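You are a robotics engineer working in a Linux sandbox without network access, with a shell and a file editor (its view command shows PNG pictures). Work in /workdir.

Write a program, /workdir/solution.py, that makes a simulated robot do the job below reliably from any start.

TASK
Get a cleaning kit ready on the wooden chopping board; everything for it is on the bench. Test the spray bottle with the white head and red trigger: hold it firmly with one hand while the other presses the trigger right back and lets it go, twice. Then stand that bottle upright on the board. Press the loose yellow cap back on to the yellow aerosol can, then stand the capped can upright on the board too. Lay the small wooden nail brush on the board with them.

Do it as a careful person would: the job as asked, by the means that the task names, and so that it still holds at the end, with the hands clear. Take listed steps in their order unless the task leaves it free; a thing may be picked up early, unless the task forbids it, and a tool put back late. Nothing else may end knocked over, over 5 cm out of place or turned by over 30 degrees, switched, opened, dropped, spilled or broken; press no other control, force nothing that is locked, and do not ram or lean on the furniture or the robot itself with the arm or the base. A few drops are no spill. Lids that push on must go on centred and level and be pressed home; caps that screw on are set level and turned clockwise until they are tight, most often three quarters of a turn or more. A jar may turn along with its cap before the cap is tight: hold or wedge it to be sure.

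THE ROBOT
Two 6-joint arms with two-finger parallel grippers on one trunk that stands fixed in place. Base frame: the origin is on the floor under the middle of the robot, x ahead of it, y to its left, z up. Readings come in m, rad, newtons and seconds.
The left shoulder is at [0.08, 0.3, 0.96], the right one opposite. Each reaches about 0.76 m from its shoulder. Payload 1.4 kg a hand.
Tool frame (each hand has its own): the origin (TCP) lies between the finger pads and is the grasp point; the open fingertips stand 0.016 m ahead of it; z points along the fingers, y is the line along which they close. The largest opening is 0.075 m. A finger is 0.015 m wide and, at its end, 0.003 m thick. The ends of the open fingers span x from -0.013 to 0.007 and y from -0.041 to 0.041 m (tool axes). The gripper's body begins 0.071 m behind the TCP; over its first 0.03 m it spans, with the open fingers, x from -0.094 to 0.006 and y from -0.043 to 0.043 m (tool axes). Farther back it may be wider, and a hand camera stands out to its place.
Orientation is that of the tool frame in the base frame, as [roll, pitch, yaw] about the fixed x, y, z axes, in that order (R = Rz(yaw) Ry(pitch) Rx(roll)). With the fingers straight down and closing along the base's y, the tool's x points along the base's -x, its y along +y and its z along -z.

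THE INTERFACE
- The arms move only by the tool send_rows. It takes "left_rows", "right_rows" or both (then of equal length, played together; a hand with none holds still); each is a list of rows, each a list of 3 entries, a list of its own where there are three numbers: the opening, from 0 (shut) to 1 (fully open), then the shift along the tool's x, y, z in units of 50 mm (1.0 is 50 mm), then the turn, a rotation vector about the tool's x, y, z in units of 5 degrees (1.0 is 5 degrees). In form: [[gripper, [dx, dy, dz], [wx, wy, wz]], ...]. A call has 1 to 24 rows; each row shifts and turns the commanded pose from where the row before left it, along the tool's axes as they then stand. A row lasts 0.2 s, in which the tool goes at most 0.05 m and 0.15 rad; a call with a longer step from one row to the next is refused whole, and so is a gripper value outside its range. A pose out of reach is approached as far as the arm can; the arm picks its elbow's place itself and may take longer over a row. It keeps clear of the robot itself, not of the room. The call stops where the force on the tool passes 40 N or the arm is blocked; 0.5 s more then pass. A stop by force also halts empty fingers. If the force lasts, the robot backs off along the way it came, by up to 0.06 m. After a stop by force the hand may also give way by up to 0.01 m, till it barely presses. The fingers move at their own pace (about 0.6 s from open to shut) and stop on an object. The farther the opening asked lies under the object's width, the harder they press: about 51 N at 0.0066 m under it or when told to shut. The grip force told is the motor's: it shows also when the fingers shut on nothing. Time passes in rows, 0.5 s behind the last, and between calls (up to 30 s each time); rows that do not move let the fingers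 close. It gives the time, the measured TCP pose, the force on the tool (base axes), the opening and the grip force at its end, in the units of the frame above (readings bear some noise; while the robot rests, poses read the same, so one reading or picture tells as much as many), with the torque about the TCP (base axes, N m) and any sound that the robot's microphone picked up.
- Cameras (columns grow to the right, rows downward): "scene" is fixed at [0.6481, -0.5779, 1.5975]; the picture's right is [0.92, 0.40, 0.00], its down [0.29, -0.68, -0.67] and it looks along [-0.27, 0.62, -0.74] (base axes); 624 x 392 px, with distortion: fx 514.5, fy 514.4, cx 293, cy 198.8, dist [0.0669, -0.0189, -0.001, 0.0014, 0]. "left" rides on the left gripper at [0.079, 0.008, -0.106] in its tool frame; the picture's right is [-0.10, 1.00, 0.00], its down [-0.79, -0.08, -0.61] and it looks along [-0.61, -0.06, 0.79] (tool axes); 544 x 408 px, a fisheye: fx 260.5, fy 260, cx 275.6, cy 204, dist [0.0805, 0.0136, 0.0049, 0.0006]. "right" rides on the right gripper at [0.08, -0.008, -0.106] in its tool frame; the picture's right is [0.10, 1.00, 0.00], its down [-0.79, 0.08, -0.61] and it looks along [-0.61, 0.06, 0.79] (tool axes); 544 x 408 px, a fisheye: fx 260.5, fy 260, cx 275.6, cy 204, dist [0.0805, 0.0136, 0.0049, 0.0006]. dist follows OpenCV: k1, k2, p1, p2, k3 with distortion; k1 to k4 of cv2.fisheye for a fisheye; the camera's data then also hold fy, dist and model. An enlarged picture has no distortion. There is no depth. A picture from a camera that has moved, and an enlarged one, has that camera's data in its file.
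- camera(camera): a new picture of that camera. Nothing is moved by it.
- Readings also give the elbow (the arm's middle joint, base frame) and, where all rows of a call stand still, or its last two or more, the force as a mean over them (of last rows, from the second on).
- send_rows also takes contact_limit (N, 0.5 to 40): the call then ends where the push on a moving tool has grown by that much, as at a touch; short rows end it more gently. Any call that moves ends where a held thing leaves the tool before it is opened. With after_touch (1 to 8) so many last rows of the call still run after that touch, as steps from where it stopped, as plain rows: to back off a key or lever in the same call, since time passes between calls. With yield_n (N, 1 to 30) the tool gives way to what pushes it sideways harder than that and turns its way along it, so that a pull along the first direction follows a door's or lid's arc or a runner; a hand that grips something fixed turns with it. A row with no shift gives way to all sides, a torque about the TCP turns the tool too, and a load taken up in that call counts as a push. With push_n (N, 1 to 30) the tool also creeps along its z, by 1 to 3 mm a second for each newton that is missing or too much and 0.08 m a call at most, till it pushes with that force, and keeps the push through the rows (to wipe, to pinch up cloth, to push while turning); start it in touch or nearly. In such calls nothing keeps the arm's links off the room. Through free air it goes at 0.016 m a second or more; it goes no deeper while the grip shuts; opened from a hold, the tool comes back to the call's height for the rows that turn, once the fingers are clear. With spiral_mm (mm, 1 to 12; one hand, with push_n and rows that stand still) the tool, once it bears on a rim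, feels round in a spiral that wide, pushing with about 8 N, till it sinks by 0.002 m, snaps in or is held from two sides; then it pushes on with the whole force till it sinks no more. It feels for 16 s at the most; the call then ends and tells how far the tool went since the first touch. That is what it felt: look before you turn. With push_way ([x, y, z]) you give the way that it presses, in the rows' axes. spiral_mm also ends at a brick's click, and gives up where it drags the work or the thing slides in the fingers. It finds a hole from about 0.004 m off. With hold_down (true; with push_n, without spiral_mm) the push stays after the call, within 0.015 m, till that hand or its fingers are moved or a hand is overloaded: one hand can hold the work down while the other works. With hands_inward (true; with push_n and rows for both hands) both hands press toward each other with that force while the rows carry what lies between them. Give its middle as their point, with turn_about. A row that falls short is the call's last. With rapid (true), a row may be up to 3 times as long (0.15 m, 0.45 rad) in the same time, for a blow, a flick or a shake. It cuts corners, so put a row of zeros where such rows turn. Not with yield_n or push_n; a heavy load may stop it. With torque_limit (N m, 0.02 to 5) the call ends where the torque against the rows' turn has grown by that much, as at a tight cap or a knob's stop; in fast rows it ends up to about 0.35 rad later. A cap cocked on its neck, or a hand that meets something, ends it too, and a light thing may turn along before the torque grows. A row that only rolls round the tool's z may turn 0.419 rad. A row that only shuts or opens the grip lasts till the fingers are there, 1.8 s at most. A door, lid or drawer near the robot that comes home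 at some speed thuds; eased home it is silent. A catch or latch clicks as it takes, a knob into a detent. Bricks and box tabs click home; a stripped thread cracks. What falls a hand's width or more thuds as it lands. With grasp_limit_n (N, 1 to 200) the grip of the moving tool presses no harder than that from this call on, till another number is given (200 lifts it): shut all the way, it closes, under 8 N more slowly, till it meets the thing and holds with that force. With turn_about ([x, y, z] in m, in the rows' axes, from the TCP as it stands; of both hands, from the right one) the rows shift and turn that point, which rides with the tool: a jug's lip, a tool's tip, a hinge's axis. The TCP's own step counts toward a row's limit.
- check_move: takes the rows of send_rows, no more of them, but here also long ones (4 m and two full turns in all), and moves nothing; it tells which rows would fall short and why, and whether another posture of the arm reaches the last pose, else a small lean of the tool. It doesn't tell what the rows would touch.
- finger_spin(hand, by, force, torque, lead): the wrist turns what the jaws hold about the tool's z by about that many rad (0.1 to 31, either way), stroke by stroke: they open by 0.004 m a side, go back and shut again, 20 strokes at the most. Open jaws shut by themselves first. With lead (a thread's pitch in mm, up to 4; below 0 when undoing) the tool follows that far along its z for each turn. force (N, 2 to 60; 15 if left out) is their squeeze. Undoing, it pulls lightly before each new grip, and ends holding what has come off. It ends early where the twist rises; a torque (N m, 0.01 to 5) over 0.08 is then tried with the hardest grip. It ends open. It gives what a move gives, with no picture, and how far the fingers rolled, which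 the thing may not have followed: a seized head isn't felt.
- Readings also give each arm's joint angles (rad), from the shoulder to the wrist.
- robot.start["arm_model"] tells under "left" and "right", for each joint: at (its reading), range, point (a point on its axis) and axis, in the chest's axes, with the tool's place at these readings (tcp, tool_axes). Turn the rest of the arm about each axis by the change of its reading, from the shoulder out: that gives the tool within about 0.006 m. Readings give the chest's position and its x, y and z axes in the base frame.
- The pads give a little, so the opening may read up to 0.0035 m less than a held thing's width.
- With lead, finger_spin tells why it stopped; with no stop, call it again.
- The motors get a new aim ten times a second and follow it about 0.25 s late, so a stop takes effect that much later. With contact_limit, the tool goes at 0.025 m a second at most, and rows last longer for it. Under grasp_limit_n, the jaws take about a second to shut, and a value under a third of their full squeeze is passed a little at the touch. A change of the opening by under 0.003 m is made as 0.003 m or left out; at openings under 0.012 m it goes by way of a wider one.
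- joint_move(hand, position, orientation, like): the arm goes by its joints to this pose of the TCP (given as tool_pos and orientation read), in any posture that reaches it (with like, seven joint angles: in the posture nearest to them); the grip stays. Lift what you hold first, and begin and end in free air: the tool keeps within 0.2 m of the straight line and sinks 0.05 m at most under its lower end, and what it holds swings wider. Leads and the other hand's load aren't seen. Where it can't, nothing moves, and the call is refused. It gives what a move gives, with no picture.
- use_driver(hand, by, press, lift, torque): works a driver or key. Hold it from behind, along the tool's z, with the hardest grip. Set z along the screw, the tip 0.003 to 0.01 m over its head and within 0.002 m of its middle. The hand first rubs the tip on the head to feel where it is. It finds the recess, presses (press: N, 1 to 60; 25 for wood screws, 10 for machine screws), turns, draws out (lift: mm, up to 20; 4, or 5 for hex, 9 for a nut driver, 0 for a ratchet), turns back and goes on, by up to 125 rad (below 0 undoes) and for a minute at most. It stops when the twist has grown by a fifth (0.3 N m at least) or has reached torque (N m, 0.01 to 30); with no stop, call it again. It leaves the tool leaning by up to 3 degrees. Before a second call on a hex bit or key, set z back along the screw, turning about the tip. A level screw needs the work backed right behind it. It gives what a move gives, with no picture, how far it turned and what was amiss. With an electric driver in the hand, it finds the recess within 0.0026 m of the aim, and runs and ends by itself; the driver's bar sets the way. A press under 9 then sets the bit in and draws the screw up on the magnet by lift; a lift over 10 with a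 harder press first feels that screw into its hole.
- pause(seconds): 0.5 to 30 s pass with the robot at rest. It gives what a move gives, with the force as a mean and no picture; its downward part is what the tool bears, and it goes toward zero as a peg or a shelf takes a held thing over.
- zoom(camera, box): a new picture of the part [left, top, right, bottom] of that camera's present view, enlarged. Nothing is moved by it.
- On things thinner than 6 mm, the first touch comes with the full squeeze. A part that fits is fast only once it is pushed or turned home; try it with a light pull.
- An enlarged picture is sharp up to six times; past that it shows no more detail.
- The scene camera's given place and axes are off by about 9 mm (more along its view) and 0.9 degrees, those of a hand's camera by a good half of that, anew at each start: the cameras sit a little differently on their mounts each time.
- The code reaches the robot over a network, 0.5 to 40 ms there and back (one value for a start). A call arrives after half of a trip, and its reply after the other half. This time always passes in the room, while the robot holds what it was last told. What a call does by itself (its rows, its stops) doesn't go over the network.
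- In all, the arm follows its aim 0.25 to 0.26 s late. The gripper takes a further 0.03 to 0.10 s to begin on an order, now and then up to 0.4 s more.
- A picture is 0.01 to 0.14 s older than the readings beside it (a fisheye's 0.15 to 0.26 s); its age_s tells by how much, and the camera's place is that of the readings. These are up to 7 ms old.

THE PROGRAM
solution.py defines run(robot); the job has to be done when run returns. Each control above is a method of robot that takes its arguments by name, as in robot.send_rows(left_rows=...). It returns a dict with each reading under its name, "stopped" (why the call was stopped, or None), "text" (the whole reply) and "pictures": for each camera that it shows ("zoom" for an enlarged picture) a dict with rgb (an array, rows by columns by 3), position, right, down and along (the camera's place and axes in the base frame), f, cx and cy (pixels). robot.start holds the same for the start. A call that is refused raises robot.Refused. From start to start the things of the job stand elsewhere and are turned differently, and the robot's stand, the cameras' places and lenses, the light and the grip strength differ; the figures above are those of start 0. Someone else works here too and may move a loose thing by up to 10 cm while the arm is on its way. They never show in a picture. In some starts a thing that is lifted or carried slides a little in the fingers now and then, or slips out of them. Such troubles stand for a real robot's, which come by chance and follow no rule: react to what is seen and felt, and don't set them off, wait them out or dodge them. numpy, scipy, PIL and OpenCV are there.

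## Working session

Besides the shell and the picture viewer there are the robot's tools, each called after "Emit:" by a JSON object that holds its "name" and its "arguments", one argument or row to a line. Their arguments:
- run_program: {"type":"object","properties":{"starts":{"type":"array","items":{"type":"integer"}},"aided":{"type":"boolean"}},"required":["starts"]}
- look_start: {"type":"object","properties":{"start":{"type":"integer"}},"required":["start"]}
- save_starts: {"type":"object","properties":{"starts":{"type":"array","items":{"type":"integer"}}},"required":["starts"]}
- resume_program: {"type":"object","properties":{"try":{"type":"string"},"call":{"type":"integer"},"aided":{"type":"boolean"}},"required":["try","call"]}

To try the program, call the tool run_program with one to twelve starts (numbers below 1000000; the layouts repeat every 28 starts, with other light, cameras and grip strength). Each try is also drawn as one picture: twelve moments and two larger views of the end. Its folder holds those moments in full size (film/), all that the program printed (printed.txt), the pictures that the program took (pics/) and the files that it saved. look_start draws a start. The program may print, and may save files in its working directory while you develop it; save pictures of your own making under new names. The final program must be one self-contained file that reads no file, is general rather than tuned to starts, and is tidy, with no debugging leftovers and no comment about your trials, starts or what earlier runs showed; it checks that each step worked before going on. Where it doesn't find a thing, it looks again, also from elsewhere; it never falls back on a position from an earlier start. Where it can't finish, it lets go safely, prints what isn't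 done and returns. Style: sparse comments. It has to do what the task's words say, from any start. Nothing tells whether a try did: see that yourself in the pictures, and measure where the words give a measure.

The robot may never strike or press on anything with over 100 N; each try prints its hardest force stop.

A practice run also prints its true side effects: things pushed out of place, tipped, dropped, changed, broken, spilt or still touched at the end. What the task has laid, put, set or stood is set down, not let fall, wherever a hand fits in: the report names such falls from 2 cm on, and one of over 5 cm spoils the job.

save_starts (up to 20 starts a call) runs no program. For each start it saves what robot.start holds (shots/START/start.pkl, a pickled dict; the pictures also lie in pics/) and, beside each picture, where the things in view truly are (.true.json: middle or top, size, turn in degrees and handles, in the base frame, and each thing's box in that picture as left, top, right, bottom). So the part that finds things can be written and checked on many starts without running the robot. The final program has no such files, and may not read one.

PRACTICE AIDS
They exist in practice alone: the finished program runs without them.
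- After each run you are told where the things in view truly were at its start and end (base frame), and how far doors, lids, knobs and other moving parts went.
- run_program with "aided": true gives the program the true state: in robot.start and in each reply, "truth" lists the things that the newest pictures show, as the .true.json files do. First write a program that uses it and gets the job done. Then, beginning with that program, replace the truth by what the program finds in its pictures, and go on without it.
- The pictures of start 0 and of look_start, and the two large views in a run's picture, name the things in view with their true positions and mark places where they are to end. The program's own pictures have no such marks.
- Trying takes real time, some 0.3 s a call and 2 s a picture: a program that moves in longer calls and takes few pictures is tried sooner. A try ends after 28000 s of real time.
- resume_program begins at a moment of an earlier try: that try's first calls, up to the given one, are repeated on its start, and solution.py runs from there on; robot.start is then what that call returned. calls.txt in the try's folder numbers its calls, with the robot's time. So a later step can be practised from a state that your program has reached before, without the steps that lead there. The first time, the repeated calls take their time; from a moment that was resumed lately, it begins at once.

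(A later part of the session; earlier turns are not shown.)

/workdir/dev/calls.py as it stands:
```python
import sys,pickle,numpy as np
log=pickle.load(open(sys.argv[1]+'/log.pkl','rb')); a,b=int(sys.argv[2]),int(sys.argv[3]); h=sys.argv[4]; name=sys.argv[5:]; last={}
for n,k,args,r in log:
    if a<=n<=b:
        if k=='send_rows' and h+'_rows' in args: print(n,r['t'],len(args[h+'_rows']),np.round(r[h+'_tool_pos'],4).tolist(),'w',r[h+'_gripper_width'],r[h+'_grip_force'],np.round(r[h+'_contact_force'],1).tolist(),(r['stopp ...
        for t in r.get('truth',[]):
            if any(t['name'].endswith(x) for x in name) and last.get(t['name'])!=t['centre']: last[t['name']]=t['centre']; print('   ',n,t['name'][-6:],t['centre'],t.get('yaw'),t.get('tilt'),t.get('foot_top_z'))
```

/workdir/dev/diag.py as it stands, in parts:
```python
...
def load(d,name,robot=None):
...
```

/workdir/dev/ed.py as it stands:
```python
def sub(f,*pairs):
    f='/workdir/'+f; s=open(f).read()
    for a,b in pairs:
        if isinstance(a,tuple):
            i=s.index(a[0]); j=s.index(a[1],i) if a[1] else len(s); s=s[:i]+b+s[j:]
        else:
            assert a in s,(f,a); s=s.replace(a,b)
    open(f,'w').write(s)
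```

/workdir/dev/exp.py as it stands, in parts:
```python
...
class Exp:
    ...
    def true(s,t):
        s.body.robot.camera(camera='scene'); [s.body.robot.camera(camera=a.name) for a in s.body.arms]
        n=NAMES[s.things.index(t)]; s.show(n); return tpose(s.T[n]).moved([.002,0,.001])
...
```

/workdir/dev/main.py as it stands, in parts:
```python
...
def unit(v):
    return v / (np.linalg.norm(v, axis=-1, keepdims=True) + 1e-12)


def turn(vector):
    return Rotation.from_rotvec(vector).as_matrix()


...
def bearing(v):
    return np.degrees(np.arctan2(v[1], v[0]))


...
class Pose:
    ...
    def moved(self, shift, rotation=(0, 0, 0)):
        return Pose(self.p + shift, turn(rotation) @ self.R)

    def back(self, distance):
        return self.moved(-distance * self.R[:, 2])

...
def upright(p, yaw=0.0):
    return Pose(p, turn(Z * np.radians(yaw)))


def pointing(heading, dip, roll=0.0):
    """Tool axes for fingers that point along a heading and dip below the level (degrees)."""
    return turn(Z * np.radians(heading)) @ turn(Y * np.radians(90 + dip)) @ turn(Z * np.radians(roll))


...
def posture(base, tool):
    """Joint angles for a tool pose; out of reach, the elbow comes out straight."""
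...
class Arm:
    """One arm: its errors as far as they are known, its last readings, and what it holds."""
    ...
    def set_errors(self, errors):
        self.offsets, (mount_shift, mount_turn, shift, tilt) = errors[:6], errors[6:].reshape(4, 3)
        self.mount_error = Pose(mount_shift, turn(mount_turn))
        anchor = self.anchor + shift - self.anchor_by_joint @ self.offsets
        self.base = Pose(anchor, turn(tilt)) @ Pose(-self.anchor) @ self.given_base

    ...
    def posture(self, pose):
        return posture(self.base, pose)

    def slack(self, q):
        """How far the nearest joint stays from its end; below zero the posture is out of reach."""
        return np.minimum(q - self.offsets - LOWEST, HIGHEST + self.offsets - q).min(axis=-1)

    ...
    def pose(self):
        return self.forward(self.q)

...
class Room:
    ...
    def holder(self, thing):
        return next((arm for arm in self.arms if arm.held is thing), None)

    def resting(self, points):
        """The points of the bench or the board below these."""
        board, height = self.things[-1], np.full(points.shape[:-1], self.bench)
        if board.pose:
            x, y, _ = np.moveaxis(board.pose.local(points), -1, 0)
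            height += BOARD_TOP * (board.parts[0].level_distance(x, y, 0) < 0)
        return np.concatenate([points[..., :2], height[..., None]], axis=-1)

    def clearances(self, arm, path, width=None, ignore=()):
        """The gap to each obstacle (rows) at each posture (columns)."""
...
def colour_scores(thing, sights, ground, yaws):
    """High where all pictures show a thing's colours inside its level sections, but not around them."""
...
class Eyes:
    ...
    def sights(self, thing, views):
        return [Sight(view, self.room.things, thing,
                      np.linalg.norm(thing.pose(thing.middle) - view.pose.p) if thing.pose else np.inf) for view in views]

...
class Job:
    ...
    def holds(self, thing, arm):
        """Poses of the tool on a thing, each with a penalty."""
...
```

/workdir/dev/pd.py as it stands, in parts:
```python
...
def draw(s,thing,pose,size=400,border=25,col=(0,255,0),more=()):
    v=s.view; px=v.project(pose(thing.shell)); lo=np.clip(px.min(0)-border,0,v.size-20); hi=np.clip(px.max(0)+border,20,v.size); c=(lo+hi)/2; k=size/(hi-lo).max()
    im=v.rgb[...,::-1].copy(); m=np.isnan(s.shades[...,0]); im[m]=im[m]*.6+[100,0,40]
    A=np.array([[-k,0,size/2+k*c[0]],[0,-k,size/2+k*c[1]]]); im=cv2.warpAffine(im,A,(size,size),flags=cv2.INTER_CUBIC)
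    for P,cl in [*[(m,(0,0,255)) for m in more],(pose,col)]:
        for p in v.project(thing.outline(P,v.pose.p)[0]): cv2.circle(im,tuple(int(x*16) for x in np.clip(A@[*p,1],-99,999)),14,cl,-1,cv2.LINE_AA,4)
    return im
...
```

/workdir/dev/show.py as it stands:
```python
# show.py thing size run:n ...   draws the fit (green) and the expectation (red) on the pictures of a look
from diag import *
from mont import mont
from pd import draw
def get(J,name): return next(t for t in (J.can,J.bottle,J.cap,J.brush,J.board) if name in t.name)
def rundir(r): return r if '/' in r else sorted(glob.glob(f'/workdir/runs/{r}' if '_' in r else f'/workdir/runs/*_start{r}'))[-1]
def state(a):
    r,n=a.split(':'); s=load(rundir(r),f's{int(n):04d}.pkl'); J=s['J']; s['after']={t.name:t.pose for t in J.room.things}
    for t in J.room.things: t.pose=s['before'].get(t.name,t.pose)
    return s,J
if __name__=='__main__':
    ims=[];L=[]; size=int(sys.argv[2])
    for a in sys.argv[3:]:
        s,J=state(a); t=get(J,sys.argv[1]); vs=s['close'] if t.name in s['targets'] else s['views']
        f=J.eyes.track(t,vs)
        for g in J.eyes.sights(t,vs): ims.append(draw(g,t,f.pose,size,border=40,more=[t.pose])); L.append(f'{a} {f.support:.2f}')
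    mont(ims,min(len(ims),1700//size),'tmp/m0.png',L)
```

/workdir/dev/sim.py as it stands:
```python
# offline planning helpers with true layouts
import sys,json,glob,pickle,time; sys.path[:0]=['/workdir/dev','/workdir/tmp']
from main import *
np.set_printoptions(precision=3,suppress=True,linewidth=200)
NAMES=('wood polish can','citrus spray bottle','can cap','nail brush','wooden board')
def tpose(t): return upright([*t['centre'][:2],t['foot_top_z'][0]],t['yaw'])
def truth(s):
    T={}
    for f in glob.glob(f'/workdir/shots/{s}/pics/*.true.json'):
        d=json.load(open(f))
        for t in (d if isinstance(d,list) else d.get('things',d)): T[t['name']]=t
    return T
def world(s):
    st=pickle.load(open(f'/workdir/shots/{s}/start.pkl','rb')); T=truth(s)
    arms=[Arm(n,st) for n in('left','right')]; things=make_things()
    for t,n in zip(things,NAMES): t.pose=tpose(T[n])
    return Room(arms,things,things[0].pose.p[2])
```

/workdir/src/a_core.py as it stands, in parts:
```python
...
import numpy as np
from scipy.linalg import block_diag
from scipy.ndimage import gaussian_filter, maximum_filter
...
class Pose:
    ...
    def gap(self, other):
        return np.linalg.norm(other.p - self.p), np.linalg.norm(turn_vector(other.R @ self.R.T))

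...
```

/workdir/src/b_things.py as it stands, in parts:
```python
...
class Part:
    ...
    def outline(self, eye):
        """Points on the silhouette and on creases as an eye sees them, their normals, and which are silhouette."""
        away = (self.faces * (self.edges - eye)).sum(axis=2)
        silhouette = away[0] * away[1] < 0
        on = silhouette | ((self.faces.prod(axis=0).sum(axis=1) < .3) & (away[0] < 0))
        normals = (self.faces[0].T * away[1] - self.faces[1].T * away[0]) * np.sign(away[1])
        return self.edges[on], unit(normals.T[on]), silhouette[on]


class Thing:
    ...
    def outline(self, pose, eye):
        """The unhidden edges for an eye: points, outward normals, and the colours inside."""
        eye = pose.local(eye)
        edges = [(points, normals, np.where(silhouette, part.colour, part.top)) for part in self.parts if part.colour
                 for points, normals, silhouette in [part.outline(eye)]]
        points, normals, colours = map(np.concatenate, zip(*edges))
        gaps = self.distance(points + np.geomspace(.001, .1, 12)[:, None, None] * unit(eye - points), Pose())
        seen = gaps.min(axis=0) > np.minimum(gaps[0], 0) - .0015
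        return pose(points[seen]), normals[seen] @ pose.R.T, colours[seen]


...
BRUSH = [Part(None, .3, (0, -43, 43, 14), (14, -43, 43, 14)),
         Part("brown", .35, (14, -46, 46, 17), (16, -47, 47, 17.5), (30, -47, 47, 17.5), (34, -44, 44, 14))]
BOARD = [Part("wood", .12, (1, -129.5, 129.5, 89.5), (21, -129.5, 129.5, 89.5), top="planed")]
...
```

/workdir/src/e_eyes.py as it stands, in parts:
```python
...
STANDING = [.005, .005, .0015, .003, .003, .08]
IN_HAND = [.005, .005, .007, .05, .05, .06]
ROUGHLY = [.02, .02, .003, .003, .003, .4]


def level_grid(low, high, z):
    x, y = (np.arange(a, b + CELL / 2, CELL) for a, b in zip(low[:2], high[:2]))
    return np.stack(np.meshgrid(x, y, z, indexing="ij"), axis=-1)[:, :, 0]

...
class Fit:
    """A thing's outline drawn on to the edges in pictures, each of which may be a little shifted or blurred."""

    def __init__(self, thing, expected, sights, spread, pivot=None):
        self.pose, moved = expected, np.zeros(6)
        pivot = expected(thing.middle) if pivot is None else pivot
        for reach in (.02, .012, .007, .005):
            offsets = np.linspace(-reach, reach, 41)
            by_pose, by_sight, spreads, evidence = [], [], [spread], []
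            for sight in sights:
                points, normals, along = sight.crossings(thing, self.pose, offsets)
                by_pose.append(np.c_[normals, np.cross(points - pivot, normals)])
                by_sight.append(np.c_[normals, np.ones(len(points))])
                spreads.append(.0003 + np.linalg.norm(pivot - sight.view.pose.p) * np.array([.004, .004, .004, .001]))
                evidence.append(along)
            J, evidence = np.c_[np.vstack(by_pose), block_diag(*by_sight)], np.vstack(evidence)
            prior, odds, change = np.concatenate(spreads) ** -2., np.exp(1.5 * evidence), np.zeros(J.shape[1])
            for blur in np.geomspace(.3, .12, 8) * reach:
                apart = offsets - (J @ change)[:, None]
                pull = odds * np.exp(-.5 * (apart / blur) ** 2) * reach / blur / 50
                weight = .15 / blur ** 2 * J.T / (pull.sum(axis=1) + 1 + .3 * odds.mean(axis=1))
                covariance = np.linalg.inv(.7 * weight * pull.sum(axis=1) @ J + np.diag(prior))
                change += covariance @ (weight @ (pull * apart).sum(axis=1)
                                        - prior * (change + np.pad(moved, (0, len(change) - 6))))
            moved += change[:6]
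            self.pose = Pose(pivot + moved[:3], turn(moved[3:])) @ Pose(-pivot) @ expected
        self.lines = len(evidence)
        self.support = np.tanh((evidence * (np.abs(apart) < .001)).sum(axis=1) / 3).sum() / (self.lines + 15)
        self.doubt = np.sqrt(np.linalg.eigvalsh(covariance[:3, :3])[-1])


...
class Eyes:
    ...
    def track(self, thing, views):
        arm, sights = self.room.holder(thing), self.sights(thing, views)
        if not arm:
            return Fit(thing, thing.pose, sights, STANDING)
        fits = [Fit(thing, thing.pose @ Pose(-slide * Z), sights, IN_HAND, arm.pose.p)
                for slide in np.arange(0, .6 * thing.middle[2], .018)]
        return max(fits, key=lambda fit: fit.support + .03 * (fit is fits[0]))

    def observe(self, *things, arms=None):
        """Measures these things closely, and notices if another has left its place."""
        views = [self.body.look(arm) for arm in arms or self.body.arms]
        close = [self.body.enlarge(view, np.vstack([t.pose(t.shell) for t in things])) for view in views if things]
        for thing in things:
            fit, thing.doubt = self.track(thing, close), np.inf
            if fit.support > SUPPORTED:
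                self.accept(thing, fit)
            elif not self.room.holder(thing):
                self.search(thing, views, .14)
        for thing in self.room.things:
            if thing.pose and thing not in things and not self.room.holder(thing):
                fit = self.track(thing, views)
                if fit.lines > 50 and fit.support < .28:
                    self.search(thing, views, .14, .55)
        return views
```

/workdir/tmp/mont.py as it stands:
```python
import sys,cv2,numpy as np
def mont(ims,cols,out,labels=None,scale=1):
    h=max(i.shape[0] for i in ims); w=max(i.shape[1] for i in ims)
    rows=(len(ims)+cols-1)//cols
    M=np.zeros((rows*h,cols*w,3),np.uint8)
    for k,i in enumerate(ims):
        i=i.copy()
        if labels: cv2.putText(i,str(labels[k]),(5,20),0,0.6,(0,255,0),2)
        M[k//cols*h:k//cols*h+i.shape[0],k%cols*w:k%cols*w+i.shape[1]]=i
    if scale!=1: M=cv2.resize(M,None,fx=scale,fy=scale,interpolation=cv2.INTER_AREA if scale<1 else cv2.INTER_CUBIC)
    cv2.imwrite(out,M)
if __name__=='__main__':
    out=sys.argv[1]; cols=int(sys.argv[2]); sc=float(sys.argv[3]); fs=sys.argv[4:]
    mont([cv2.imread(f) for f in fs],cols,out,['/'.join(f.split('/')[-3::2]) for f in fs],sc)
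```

```bash
cd /workdir && python dev/calls.py runs/018_start65 176 232 right "polish can"; cat > tmp/a.py <<'E'
from show import *
for n in (57,160,169,186,190,194,200,204,208,212,217,221):
  try:
    s,J=state(f'65:{n}'); a=J.right; print(n,(a.lead*1e3).round(0),round(a.load,2),a.q.round(2))
  except Exception as e: pass
E
dev/py tmp/a.py
```

```text
176 177.1 2 [0.4877, -0.3602, 1.1311] w 0.0 36.3 [-1.8, -0.8, 2.2] 
    176 sh can [0.492, -0.363, 0.973] 76.0 0 [0.863, 1.082]
177 178.0 2 [0.4877, -0.3605, 1.1305] w 0.0 36.4 [2.2, -0.2, 10.6] 
178 178.9 2 [0.4874, -0.3607, 1.1293] w 0.0 36.6 [1.9, -0.5, 11.4] 
179 179.9 2 [0.4865, -0.3613, 1.1273] w 0.0 36.8 [1.4, -0.2, 14.2]  heard: snap
180 181.6 6 [0.4879, -0.362, 1.1317] w 0.0 36.6 [2.9, -0.2, 3.2] 
181 183.7 7 [0.5015, -0.3625, 1.1476] w 0.0 36.3 [4.3, -0.8, 3.5] 
182 185.3 4 [0.5041, -0.3627, 1.152] w 0.0749 0.0 [3.6, 0.7, 2.2] 
184 188.7 8 [0.4378, -0.3536, 1.1186] w 0.0749 0.0 [2.9, -0.9, 3.2] 
187 190.8 6 [0.4257, -0.3528, 1.0341] w 0.0749 0.0 [-0.5, -0.4, 1.3] 
191 193.1 7 [0.4992, -0.3642, 1.0137] w 0.0749 0.1 [-4.8, 1.4, -0.5] 
    191 sh can [0.495, -0.364, 0.973] 76.0 1 [0.863, 1.084]
192 193.9 1 [0.4921, -0.3637, 1.0077] w 0.0749 0.1 [3.4, -1.3, -1.6] 
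    192 sh can [0.494, -0.364, 0.973] 76.0 1 [0.863, 1.084]
193 194.6 1 [0.4882, -0.3631, 1.0093] w 0.0749 0.0 [-0.4, -0.4, -2.3] 
    193 sh can [0.493, -0.363, 0.973] 76.0 0 [0.863, 1.083]
195 196.3 4 [0.4882, -0.3634, 1.0094] w 0.0551 49.9 [1.2, -0.4, -1.1] 
    195 sh can [0.494, -0.362, 0.973] 75.0 1 [0.863, 1.083]
196 197.5 3 [0.4935, -0.3629, 1.0104] w 0.0551 50.4 [0.1, -1.8, 0.2] 
    196 sh can [0.5, -0.363, 0.973] 75.0 1 [0.863, 1.084]
197 199.0 5 [0.4922, -0.365, 1.0289] w 0.0551 50.4 [0.9, 1.3, -5.9] 
    197 sh can [0.498, -0.364, 0.991] 75.0 1 [0.88, 1.101]
205 205.4 9 [0.519, -0.2445, 1.017] w 0.0551 49.6 [-4.0, -0.9, -5.5] 
    205 sh can [0.524, -0.247, 0.98] 93.0 2 [0.87, 1.091]
209 208.2 9 [0.5125, -0.1147, 1.0236] w 0.0551 49.7 [-5.0, -1.8, -5.1] 
    209 sh can [0.518, -0.118, 0.987] 112.0 2 [0.876, 1.098]
213 210.8 8 [0.4915, -0.0289, 1.0268] w 0.0551 50.2 [-3.0, -5.3, -4.0] 
    213 sh can [0.498, -0.036, 0.989] 123.0 7 [0.876, 1.103]
222 217.3 7 [0.5569, -0.0073, 1.0168] w 0.0551 50.0 [-4.9, -6.6, -6.5] 
    222 sh can [0.561, -0.016, 0.979] 102.0 9 [0.865, 1.094]
232 225.7 14 [0.4805, 0.023, 1.0214] w 0.0551 50.2 [-5.1, -4.5, -4.4] 
    232 sh can [0.486, 0.017, 0.985] 152.0 7 [0.871, 1.098]
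57 [ -7.   7.   5. -16.   4.  -2.] 3.71 [-0.2 -0.2  2.3 -0.2  0.  -0. ]
160 [ -1. -13. -10.  -6.  -1.   4.] 0.05 [-0.1  0.1  1.2  1.  -0.  -0. ]
169 [  1.  -5. -16.  14.  -5.   5.] 0 [-0.1 -0.   1.3  1.1 -0.   0. ]
186 [ -2.  27. -68.  82.   3.   4.] 0 [-0.1 -0.3  2.   0.4  0.  -0. ]
190 [  0.  -8. -50. 125.  -3.   9.] 0 [-0.1 -0.5  2.5 -0.1 -0.  -0. ]
194 [ -4. -25. -46. 122.  -1.   7.] 0 [-0.1 -0.1  2.3 -0.2  0.  -0. ]
200 [ -6. -24. -57.  99.   2.   6.] 3.3 [-0.2 -0.1  2.3 -0.2  0.  -0. ]
204 [ -6. -32. -66.  64.   2.   6.] 1.65 [-0.2 -0.1  2.3 -0.2  0.  -0. ]
208 [ -0. -16. -60.  53.  14.  10.] 1.65 [ 0.1 -0.   2.2 -0.2  0.1 -0. ]
212 [  3. -13. -65.  52.  14.  20.] 1.65 [ 0.3  0.1  2.1 -0.2  0.1 -0.1]
217 [ 17. -13. -58.  22.  77.  76.] 1.65 [ 0.5  0.2  1.9 -0.1  0.1 -0.1]
221 [ 18. -13. -57.  22.  74.  76.] 1.65 [ 0.5  0.2  1.9 -0.1  0.1 -0.1]
```

```bash
cd /workdir && dev/py dev/show.py brush 280 59:37 63:37 64:37 59:43 63:43 64:43 59:235 59:241 59:300 2>&1 | tail -5; grep -A12 "== test" runs/018_start63/out.txt | cut -c1-150
```

```text
== test the spray bottle 33 29.8
      search nail brush (0.14, 0.55) True [-0.022  0.019  0.001] e[-22 19 -2] y-66
  37 go<take<make_way<test_bottle:  (can 0.64/533 tle 0.59/538 cap 0.83/84 ush 0.08/74 ard 0.83/274)
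Trying again: the nail brush has moved.
      search nail brush (0.14,) False  e[-22 19 -2] y-66
  43 look_for_missing<recover: | NAIL BRUSH s0.03 n144 dinf m0 e[-22 19 -2] y-66  (can 0.60/224 tle 0.63/565 cap 0.00/0 ard 0.83/321)
      search nail brush (0.14,) False  e[-22 19 -2] y-66
      search nail brush (0.14,) True [ 0.016 -0.021 -0.   ] e[-6 -2 -2] y-20
  49 look_for_missing<recover: | NAIL BRUSH s0.17 n146 d4.9 m27 e[-6 -2 -2] y-20  (can 0.62/148 tle 0.57/340 cap 0.00/0 ard 0.84/334)
      search nail brush (0.14,) False  e[-6 -2 -2] y-20
      search nail brush (0.14,) True [0.005 0.003 0.001] e[-1 0 -1] y2
  54 look_for_missing<recover: | NAIL BRUSH s0.15 n147 d3.0 m6 e[-1 0 -1] y2  (can 0.59/421 tle 0.59/507 cap 0.00/0 ard 0.83/355)
  58 go<take<make_way<test_bottle:  (can 0.57/426 tle 0.64/472 cap 0.00/0 ush 0.50/74 ard 0.83/285)
```

View /workdir/tmp/m0.png

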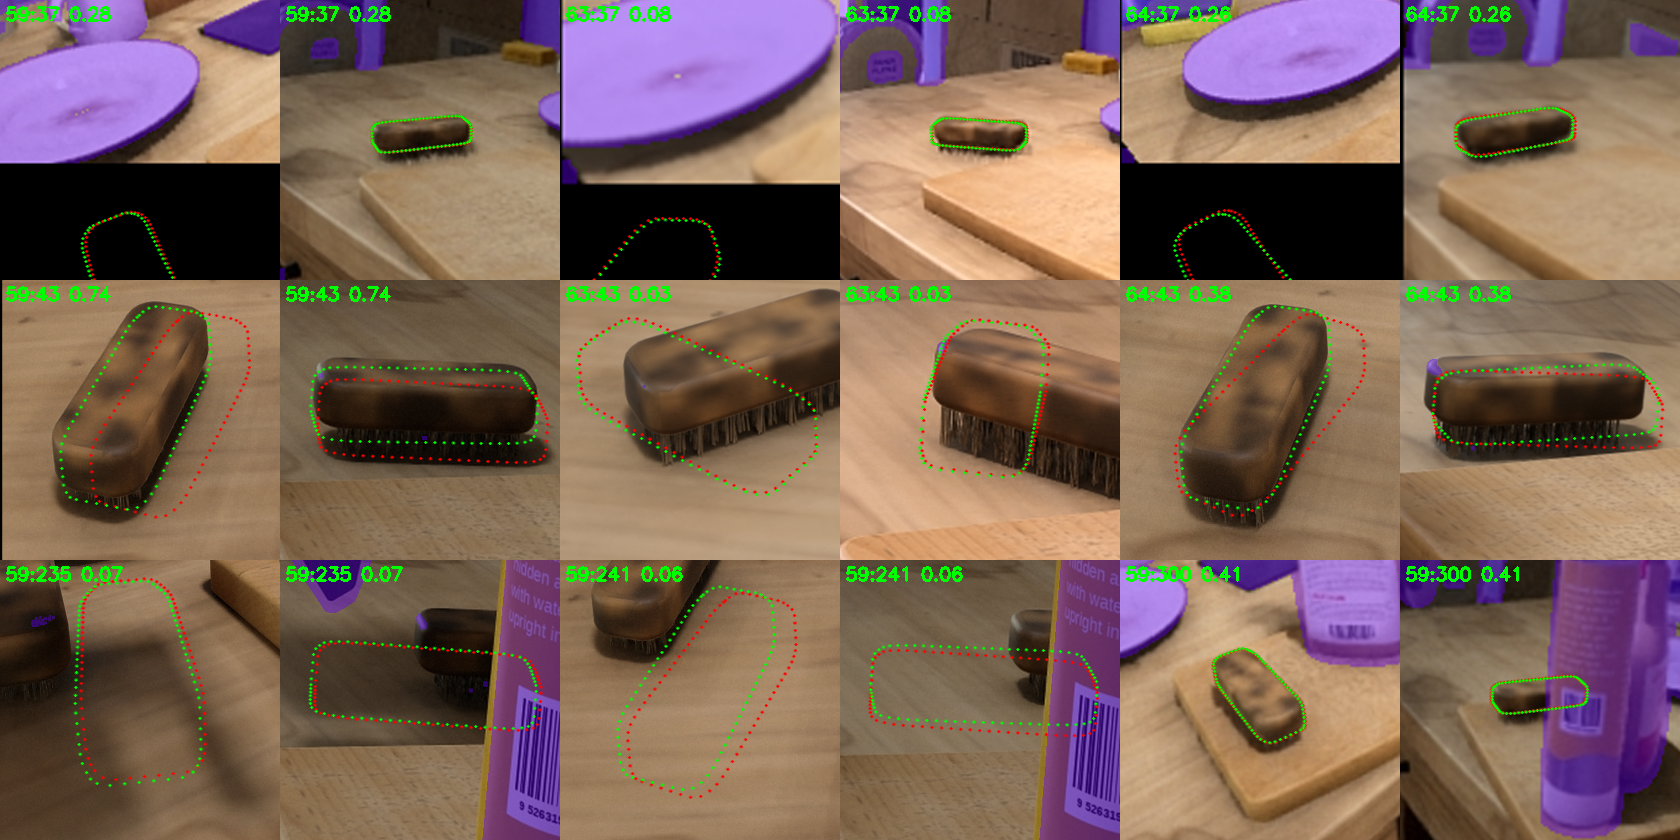

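```bash
cd /workdir && cat > tmp/bh.py <<'E'
from sim import *
rng=np.random.default_rng(0); res={}
for k in range(28):
    st=pickle.load(open(f'/workdir/shots/{k}/start.pkl','rb')); T=truth(k); arm=Arm('left',st); P0=tpose(T['nail brush']); b=tpose(T[NAMES[1]]); out=[]
    for rep in range(10):
        e=rng.normal(0,1,18)*Arm.ERROR_SPREAD; arm.set_errors(e); a=rng.uniform(0,7)
        P=P0 if rep<3 else P0.moved(rng.uniform(.05,.1)*np.array([np.cos(a),np.sin(a),0]),Z*rng.normal(0,.2))
        best=None
        for lev,(sk,le) in enumerate([(10,10),(20,20),(30,20),(40,20),(40,30),(50,30)]):
            for end,skew,lean,dip in product((0,180),(-sk,0,sk),(-le,0,le),(85,72,62,54,47,41)):
                tool=P@Pose(.027*Z,turn(X*np.radians(lean))@pointing(end+skew,dip))
                if min(arm.slack(arm.posture(t)) for t in(tool,tool.back(.075),tool.moved(.05*Z)))>.03: best=lev; break
            if best is not None: break
        out.append(9 if best is None else best)
    print(k,P0.p[:2],round(P0.yaw),out[:3],out[3:])
E
dev/py tmp/bh.py; python - <<'E'
import pickle
st=pickle.load(open('/workdir/shots/0/start.pkl','rb')); print(st['arm_model']['left']['range'],st['arm_model']['left']['at'])
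log=pickle.load(open('/workdir/runs/018_start65/log.pkl','rb'))
for n,k,a,r in log:
    if n in(180,181,182,184): print(n,r['right_joint angles'] if 'right_joint angles' in r else r.keys())
E
```

```text
0 [0.565 0.22 ] 149 [0, 0, 0] [0, 0, 0, 0, 0, 0, 0]
1 [0.504 0.383] 163 [0, 0, 0] [0, 0, 0, 0, 0, 0, 0]
2 [0.622 0.236] -26 [0, 0, 0] [0, 0, 0, 0, 0, 0, 0]
3 [0.58  0.283] 166 [0, 0, 0] [0, 0, 0, 0, 0, 0, 0]
4 [0.534 0.395] 6 [0, 0, 0] [0, 0, 0, 0, 0, 0, 0]
5 [0.556 0.385] -70 [0, 0, 0] [0, 0, 0, 0, 0, 0, 0]
6 [0.547 0.387] -49 [0, 0, 0] [0, 0, 0, 0, 0, 0, 0]
7 [0.634 0.283] -55 [0, 0, 0] [0, 0, 0, 0, 1, 0, 1]
8 [0.563 0.335] 3 [0, 0, 0] [0, 0, 0, 0, 0, 0, 0]
9 [0.447 0.278] 165 [0, 0, 0] [0, 0, 0, 0, 0, 0, 0]
10 [0.482 0.256] 165 [0, 0, 0] [0, 0, 0, 0, 0, 0, 0]
11 [0.636 0.226] 3 [0, 0, 0] [1, 0, 0, 1, 0, 0, 0]
12 [0.552 0.389] 157 [0, 0, 0] [0, 0, 0, 0, 0, 0, 0]
13 [0.603 0.38 ] -39 [0, 0, 0] [0, 0, 0, 0, 0, 0, 1]
14 [0.434 0.317] -5 [0, 0, 0] [0, 0, 0, 0, 0, 0, 0]
15 [0.497 0.395] -143 [0, 0, 0] [0, 0, 0, 0, 0, 0, 0]
16 [0.542 0.295] -16 [0, 0, 0] [0, 0, 0, 0, 0, 0, 0]
17 [0.56  0.382] -47 [0, 0, 0] [0, 0, 0, 0, 0, 0, 0]
18 [0.607 0.317] -28 [0, 0, 0] [0, 0, 0, 0, 0, 0, 0]
19 [0.533 0.413] -41 [0, 0, 0] [0, 0, 0, 0, 0, 0, 0]
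20 [0.508 0.321] 56 [0, 0, 0] [0, 0, 0, 0, 0, 0, 0]
21 [0.521 0.334] -47 [0, 0, 0] [0, 0, 0, 0, 0, 0, 0]
22 [0.539 0.378] -4 [0, 0, 0] [0, 0, 0, 0, 0, 0, 0]
23 [0.492 0.303] 19 [0, 0, 0] [0, 0, 0, 0, 0, 0, 0]
24 [0.525 0.419] -88 [0, 0, 0] [0, 0, 0, 0, 0, 0, 0]
25 [0.572 0.388] -132 [0, 0, 0] [0, 0, 0, 0, 0, 0, 0]
26 [0.542 0.349] -136 [0, 0, 0] [0, 0, 0, 0, 0, 0, 0]
27 [0.587 0.219] -166 [0, 0, 0] [0, 0, 0, 0, 0, 0, 0]
[[-2.58309, 3.01942], [-1.53589, 2.05949], [0.0, 0.0], [0.03491, 3.05433], [-1.53589, 1.53589], [0.03491, 3.10669], [-2.05949, 2.05949]] [-0.00436, 0.46304, 0.0, 1.61932, 1.065, 1.57708, -0.00419]
180 [-0.15, 0.295, 0.0, 0.967, 1.183, 1.55, -0.016]
181 [-0.148, 0.543, 0.0, 0.48, 1.463, 1.548, -0.012]
182 [-0.147, 0.548, 0.0, 0.459, 1.461, 1.548, -0.012]
184 [-0.154, -0.353, 0.0, 1.986, 0.335, 1.532, -0.033]
```

```bash
cd /workdir && cat > tmp/a.py <<'E'
from show import *
s,J=state('61:107'); t=J.brush; arm=J.left; print(arm.offsets,t.pose.p,t.pose.yaw,J.room.bench,J.board.pose.p,J.board.pose.yaw)
n=0
for tool,pen in J.holds(t,arm):
    path=np.array([arm.posture(tool.back(d)) for d in np.linspace(0,STAND_OFF,5)])
    slack=min(arm.slack(path).min(),arm.slack(arm.posture(tool.moved(.05*Z))))
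    if slack>.03 and pen<.6: print(round(pen,2),round(bearing(tool.R[:,2])),round(np.degrees(np.arcsin(-tool.R[2,2]))),round(slack,2),J.room.clearances(arm,path,FULL_OPENING,(t,J.right)).min(axis=1).round(3),path[0].round(2))
E
dev/py tmp/a.py | head -40; grep -i brush runs/018_start61/out.txt | head -3
```

```text
[-0.  0. -0. -0. -0. -0.] [0.7 0.3 0.9] 85.27026754212267 0.8624135262351518 [0.5 0.1 0.9] 72.47249361383655
      search nail brush () True [0.694 0.255 0.853] e[138 -130 -11] y-25
Trying again: no hand can get at the nail brush.
Trying again: no hand can get at the nail brush.
```

```bash
cd /workdir && sed -i 's/^from pd import draw/from pd import draw\nnp.set_printoptions(precision=3,suppress=True,linewidth=200)\nfrom sim import tpose/' dev/show.py && cat > tmp/a.py <<'E'
from show import *
s,J=state('61:33'); t=J.brush; E=J.eyes; views=s['views']; J.board.pose=None; found=t.pose; t.pose=None
ground=E.room.resting(E.ground); sights=E.sights(t,views); yaws=np.arange(0,180,15)
sc=colour_scores(t,sights[-16:],ground,yaws)
peaks=np.argwhere((sc==maximum_filter(sc,7,mode='wrap'))&(sc>.1))
for i,j,k in peaks[np.argsort(-sc[tuple(peaks.T)])[:6]]:
    f=Fit(t,upright(ground[j,k],yaws[i]),sights,ROUGHLY); print(ground[j,k],yaws[i],sc[i,j,k].round(2),round(f.support,2),f.lines,f.pose.p,round(f.pose.yaw))
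T=tpose(s['T']['nail brush']); f=Fit(t,T,sights,ROUGHLY); print(T.p,T.yaw,f.support,f.lines)
ims=[draw(g,t,T,150) for g in sights]+[draw(g,t,found,150) for g in sights]
ims+=[cv2.resize(np.uint8(np.clip(sc.max(0)*600,0,255))[::-1,::-1][:,:141],(150,150))[...,None].repeat(3,2)]
mont(ims,11,'tmp/m0.png')
E
dev/py tmp/a.py
```

```text
[0.55  0.38  0.862] 105 0.32 0.64 789 [0.56  0.383 0.86 ] 108
[0.68  0.25  0.862] 75 0.28 0.7 300 [0.692 0.254 0.855] 85
[ 0.95  -0.16   0.862] 90 0.27 0.52 854 [ 0.959 -0.155  0.86 ] 95
[ 0.64  -0.155  0.862] 0 0.24 0.35 526 [ 0.65  -0.149  0.851] -7
[ 0.95  -0.495  0.862] 0 0.24 0.44 609 [ 0.967 -0.516  0.854] -1
[0.95  0.08  0.862] 0 0.23 0.27 873 [0.966 0.083 0.857] 3
[0.556 0.385 0.864] -70.0 0.6611830073522389 793
```

View /workdir/tmp/m0.png

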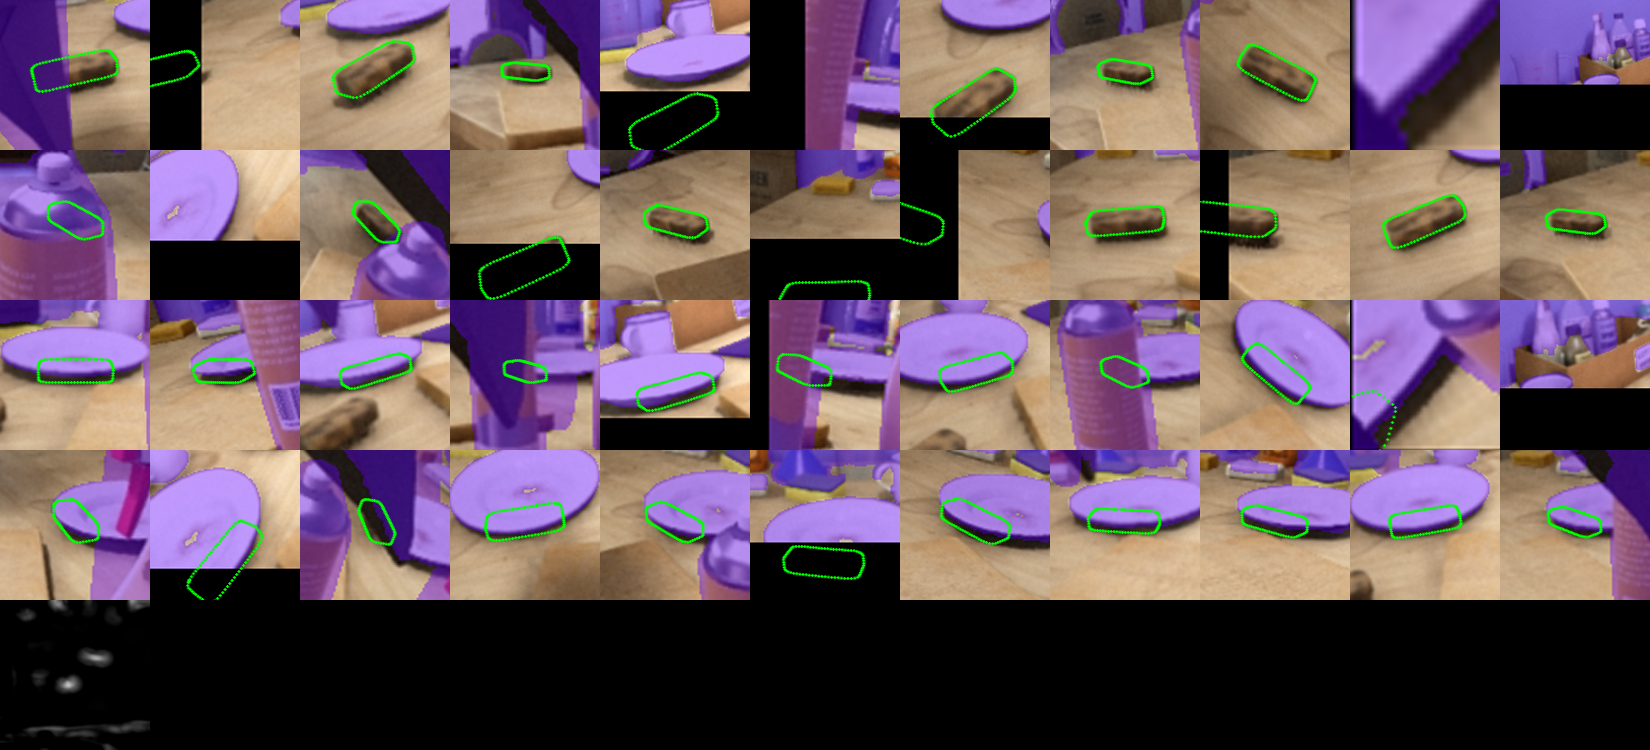

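```bash
cd /workdir && cat > tmp/e.py <<'E'
from ed import sub
sub('src/b_things.py',
('their normals, and which are silhouette."""','their normals and the colours inside."""'),
("        return self.edges[on], unit(normals.T[on]), silhouette[on]\n",
 "        on_top = (self.faces[1, :, 2] == 1) & (away[1] < 0)\n        return self.edges[on], unit(normals.T[on]), np.where(silhouette & ~on_top, self.colour, self.top)[on]\n"),
("""        edges = [(points, normals, np.where(silhouette, part.colour, part.top)) for part in self.parts if part.colour
                 for points, normals, silhouette in [part.outline(eye)]]
        points, normals, colours = map(np.concatenate, zip(*edges))
""","""        points, normals, colours = map(np.concatenate, zip(*[part.outline(eye) for part in self.parts if part.colour]))
"""),
("(34, -44, 44, 14))]",'(34, -44, 44, 14), top="brown")]'))
E
dev/py tmp/e.py; dev/py dev/show.py board 420 56:110 56:199 56:243 56:269 65:217 65:236 2>&1 | tail -5
```

```text
(no output)
```

View /workdir/tmp/m0.png

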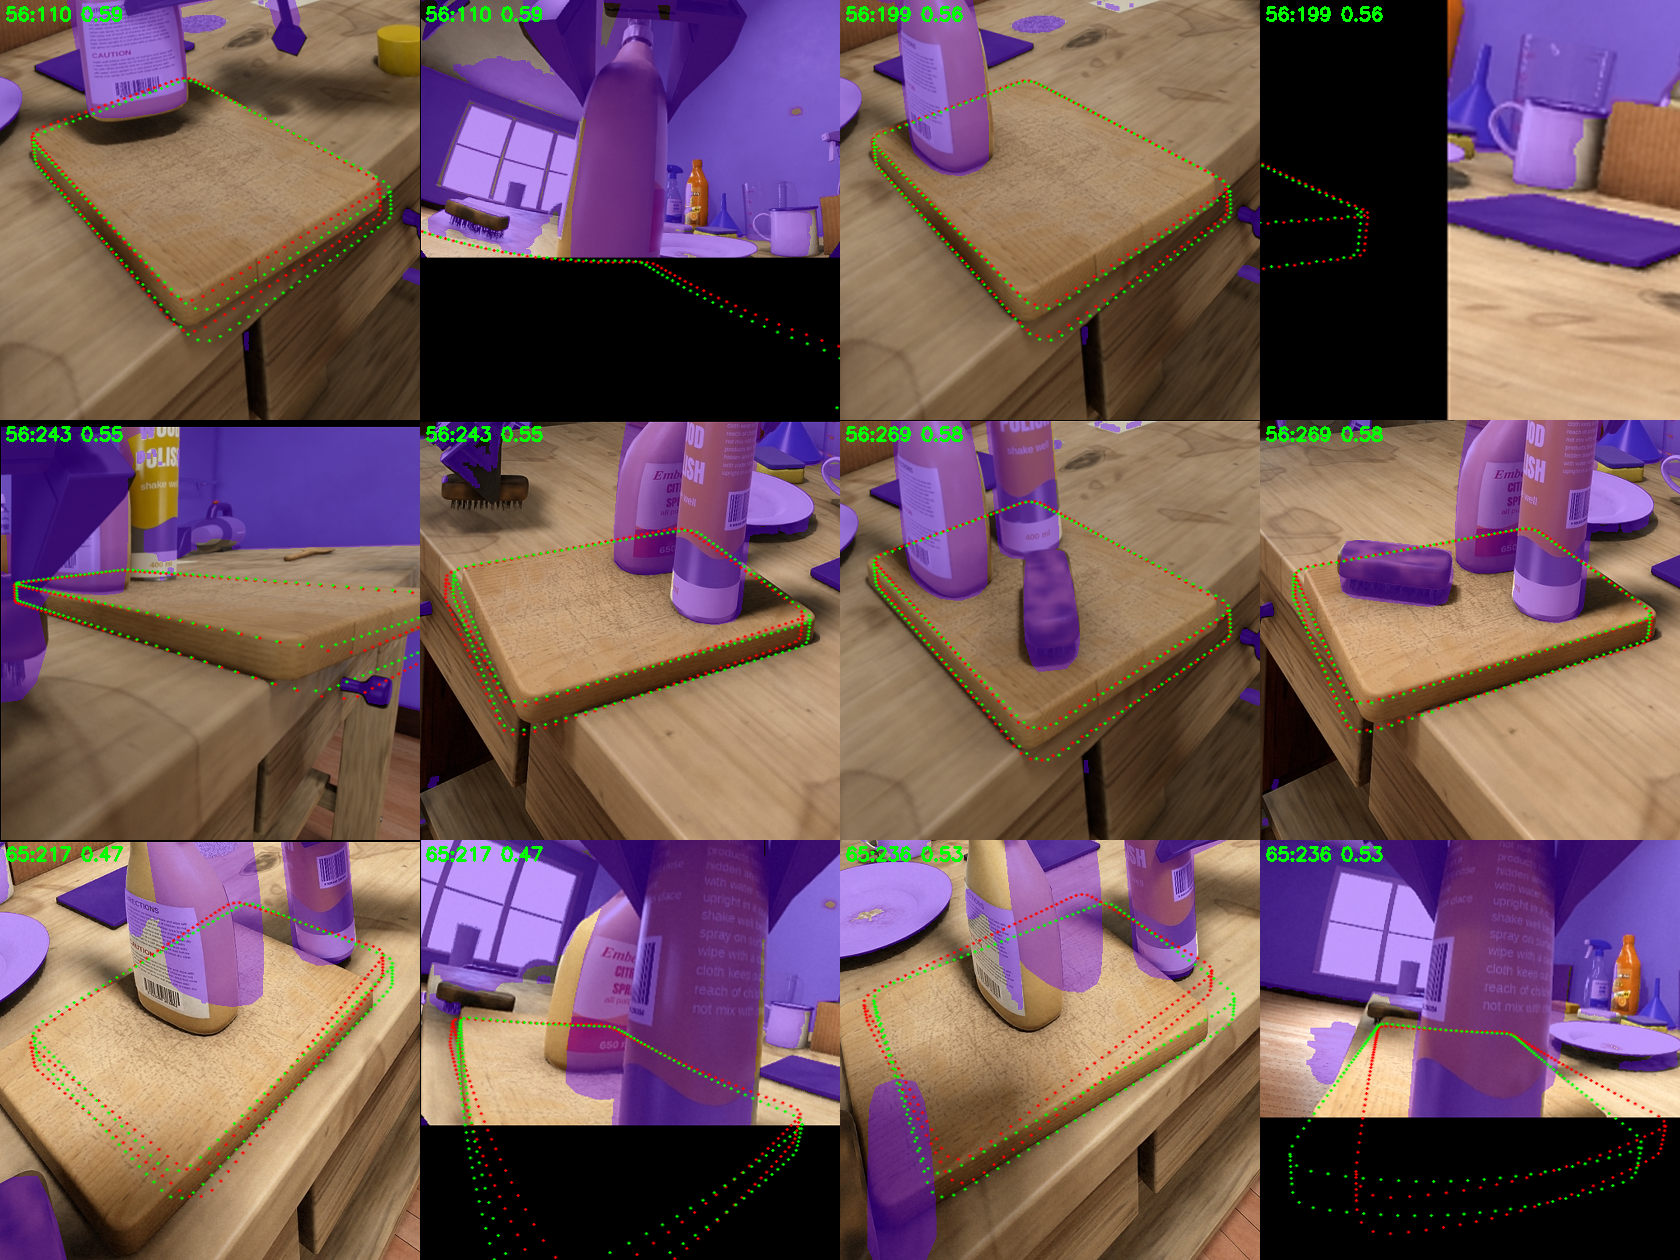

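```bash
cd /workdir && cat > tmp/e.py <<'E'
from ed import sub
sub('src/e_eyes.py',
("def __init__(self, thing, expected, sights, spread, pivot=None):","def __init__(self, thing, expected, sights, spread, pivot=None, reaches=WIDE):"),
("for reach in (.02, .012, .007, .005):","for reach in reaches:"),
("ROUGHLY = [.02, .02, .003, .003, .003, .4]\n","ROUGHLY = [.02, .02, .003, .003, .003, .4]\n\n# How far from an outline its edges are sought, round by round.\nWIDE = (.02, .012, .008, .006)\nNARROW = (.006, .006)\n"),
(("        self.support = np.tanh","        self.doubt"),
"""        found = np.tanh((evidence * (np.abs(apart) < .0012)).sum(axis=1) / 3)
        overall, normals = found.sum() / (self.lines + 15), J[:, :3]
        weakest = eigvalsh(normals.T * found @ normals + 5 * overall * np.eye(3), normals.T @ normals + 5 * np.eye(3))[0]
        self.support = (overall + weakest) / 2
        self.both = overall, weakest
"""),
(("        if not arm:\n            return Fit","    def observe"),
"""        spread, pivot = (IN_HAND, arm.pose.p) if arm else (STANDING, None)
        fits = [Fit(thing, thing.pose, sights, spread, pivot, NARROW)]
        fits += [Fit(thing, thing.pose @ Pose(-slide * Z), sights, spread, pivot)
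                 for slide in (np.arange(0, .6 * thing.middle[2], .018) if arm else [0])]
        return max(fits, key=lambda fit: fit.support + .02 * (fit is fits[0]))

"""))
sub('src/e_eyes.py',("np.linalg.eigvalsh(cov","eigvalsh(cov"))
sub('src/a_core.py',("import block_diag","import block_diag, eigvalsh"))
E
dev/py tmp/e.py; cat > dev/evaltrack.py <<'E'
# supports at the true and at stale places, and the fit's errors
from show import *
import warnings; warnings.simplefilter('ignore')
H={'can':.1093,'spray bottle':.0995,'cap':.02,'nail brush':.017,'board':.011}
rng=np.random.default_rng(0); out=[]
for r in sys.argv[2:]:
    for f in sorted(glob.glob(rundir(r)+'/s0*.pkl'))[1:]:
        n=int(f[-8:-4]); s,J=state(f'{r}:{n}')
        if 'look_for_missing' in s['where'] and n>190: continue
        ok=[]
        for t in J.room.things:
            T=s['T'][NAMES[t.name]]
            if not J.room.holder(t) and T.get('tilt',0)<2: t.pose=tpose(T).moved([.0005,.001,-.002]); ok.append(t)
        for t in ok:
            tg=t.name in s['targets']
            if not tg and rng.random()<.5: continue
            vs=s['close'] if tg else s['views']; true=t.pose; F=J.eyes.track(t,vs)
            if F.lines<30: continue
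            a=rng.uniform(0,7); t.pose=true.moved(rng.uniform(.03,.1)*np.array([np.cos(a),np.sin(a),0])); G=J.eyes.track(t,vs); t.pose=true
            out.append((r,n,t.name,tg,F.lines,*F.both,F.pose.gap(true)[0],G.lines,*G.both,G.pose.gap(true)[0]))
pickle.dump(out,open(sys.argv[1],'wb'))
E
cat > dev/evaltrack2.py <<'E'
import pickle,numpy as np
np.set_printoptions(precision=2,suppress=True,linewidth=200)
o=pickle.load(open('/workdir/tmp/t0.pkl','rb'))+pickle.load(open('/workdir/tmp/t1.pkl','rb'))
for name in ('can','spray bottle','cap','nail brush','board'):
  for tg in (1,0):
    A=np.array([x[4:] for x in o if x[2]==name and x[3]==tg]); R=A[A[:,0]>(0 if tg else 50)]; W=A[(A[:,4]>50)&(A[:,7]>.015)]
    print(name,tg,len(R),'err',np.percentile(R[:,3]*1e3,[50,95,100]))
    for lab,w in (('overall',[1,0]),('mean',[.5,.5]),('weakest',[0,1])): print('    ',lab,'right',np.percentile(R[:,1:3]@w,[0,2,10,50]),'stale',np.percentile(W[:,5:7]@w,[50,90,98,100]))
print([(x[0],x[1],x[2],x[4],round(float(x[5]+x[6])/2,2)) for x in o if (x[4]>50 or x[3]) and x[5]+x[6]<.7])
E
export OMP_NUM_THREADS=1 OPENBLAS_NUM_THREADS=1; time (dev/py dev/evaltrack.py tmp/t0.pkl 56 57 58 59 60 61 62 & dev/py dev/evaltrack.py tmp/t1.pkl 63 64 65 66 67 68 69; wait); python dev/evaltrack2.py
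```

```text
can 1 98 err [1.65 3.06 5.44]
     overall right [0.48 0.57 0.68 0.76] stale [0.12 0.28 0.39 0.48]
     mean right [0.43 0.52 0.64 0.73] stale [0.06 0.19 0.32 0.36]
     weakest right [0.24 0.46 0.59 0.7 ] stale [0.01 0.11 0.26 0.29]
can 0 138 err [1.56 3.23 4.5 ]
     overall right [0.37 0.41 0.53 0.64] stale [0.14 0.44 0.61 0.65]
     mean right [0.35 0.4  0.49 0.61] stale [0.09 0.28 0.56 0.63]
     weakest right [0.33 0.36 0.44 0.58] stale [0.04 0.23 0.56 0.63]
spray bottle 1 40 err [1.9  3.6  5.17]
     overall right [0.51 0.53 0.57 0.72] stale [0.08 0.2  0.31 0.34]
     mean right [0.51 0.51 0.55 0.69] stale [0.05 0.15 0.24 0.26]
     weakest right [0.47 0.49 0.53 0.67] stale [0.   0.11 0.16 0.21]
spray bottle 0 180 err [1.62 3.33 5.48]
     overall right [0.5  0.56 0.61 0.67] stale [0.09 0.3  0.41 0.45]
     mean right [0.49 0.52 0.57 0.64] stale [0.05 0.2  0.3  0.38]
     weakest right [0.47 0.48 0.52 0.62] stale [0.02 0.13 0.23 0.35]
cap 1 32 err [2.16 2.98 3.21]
     overall right [0.73 0.73 0.75 0.87] stale [0.07 0.26 0.52 0.59]
     mean right [0.73 0.74 0.77 0.89] stale [0.04 0.21 0.39 0.46]
     weakest right [0.73 0.75 0.78 0.92] stale [0.   0.15 0.27 0.32]
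cap 0 91 err [1.61 2.75 3.12]
     overall right [0.52 0.56 0.6  0.69] stale [0.11 0.22 0.35 0.41]
     mean right [0.48 0.54 0.59 0.7 ] stale [0.06 0.18 0.3  0.36]
     weakest right [0.45 0.53 0.58 0.69] stale [0.02 0.15 0.25 0.31]
nail brush 1 26 err [ 2.45  4.53 16.78]
     overall right [0.45 0.49 0.66 0.75] stale [0.1  0.23 0.25 0.25]
     mean right [0.38 0.45 0.6  0.75] stale [0.06 0.13 0.18 0.2 ]
     weakest right [0.32 0.36 0.54 0.73] stale [0.02 0.11 0.13 0.14]
nail brush 0 73 err [2.78 5.54 5.85]
     overall right [0.36 0.45 0.56 0.73] stale [0.11 0.37 0.64 0.71]
     mean right [0.33 0.38 0.53 0.72] stale [0.09 0.32 0.6  0.69]
     weakest right [0.22 0.34 0.51 0.71] stale [0.05 0.25 0.56 0.67]
board 1 49 err [1.54 3.3  3.39]
     overall right [0.7  0.77 0.8  0.89] stale [0.14 0.44 0.48 0.48]
     mean right [0.5  0.71 0.75 0.89] stale [0.09 0.25 0.28 0.3 ]
     weakest right [0.29 0.61 0.71 0.89] stale [0.01 0.09 0.15 0.24]
board 0 189 err [1.88 3.79 4.4 ]
     overall right [0.43 0.5  0.7  0.8 ] stale [0.17 0.4  0.51 0.8 ]
     mean right [0.29 0.42 0.68 0.81] stale [0.1  0.29 0.42 0.77]
     weakest right [0.09 0.35 0.65 0.81] stale [0.04 0.16 0.38 0.75]
[('58', 146, 'nail brush', 97, 0.33), ('61', 43, 'nail brush', 62, 0.33), ('68', 93, 'board', 66, 0.29)]
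real	1m10.099s
user	2m3.339s
sys	0m4.605s
```

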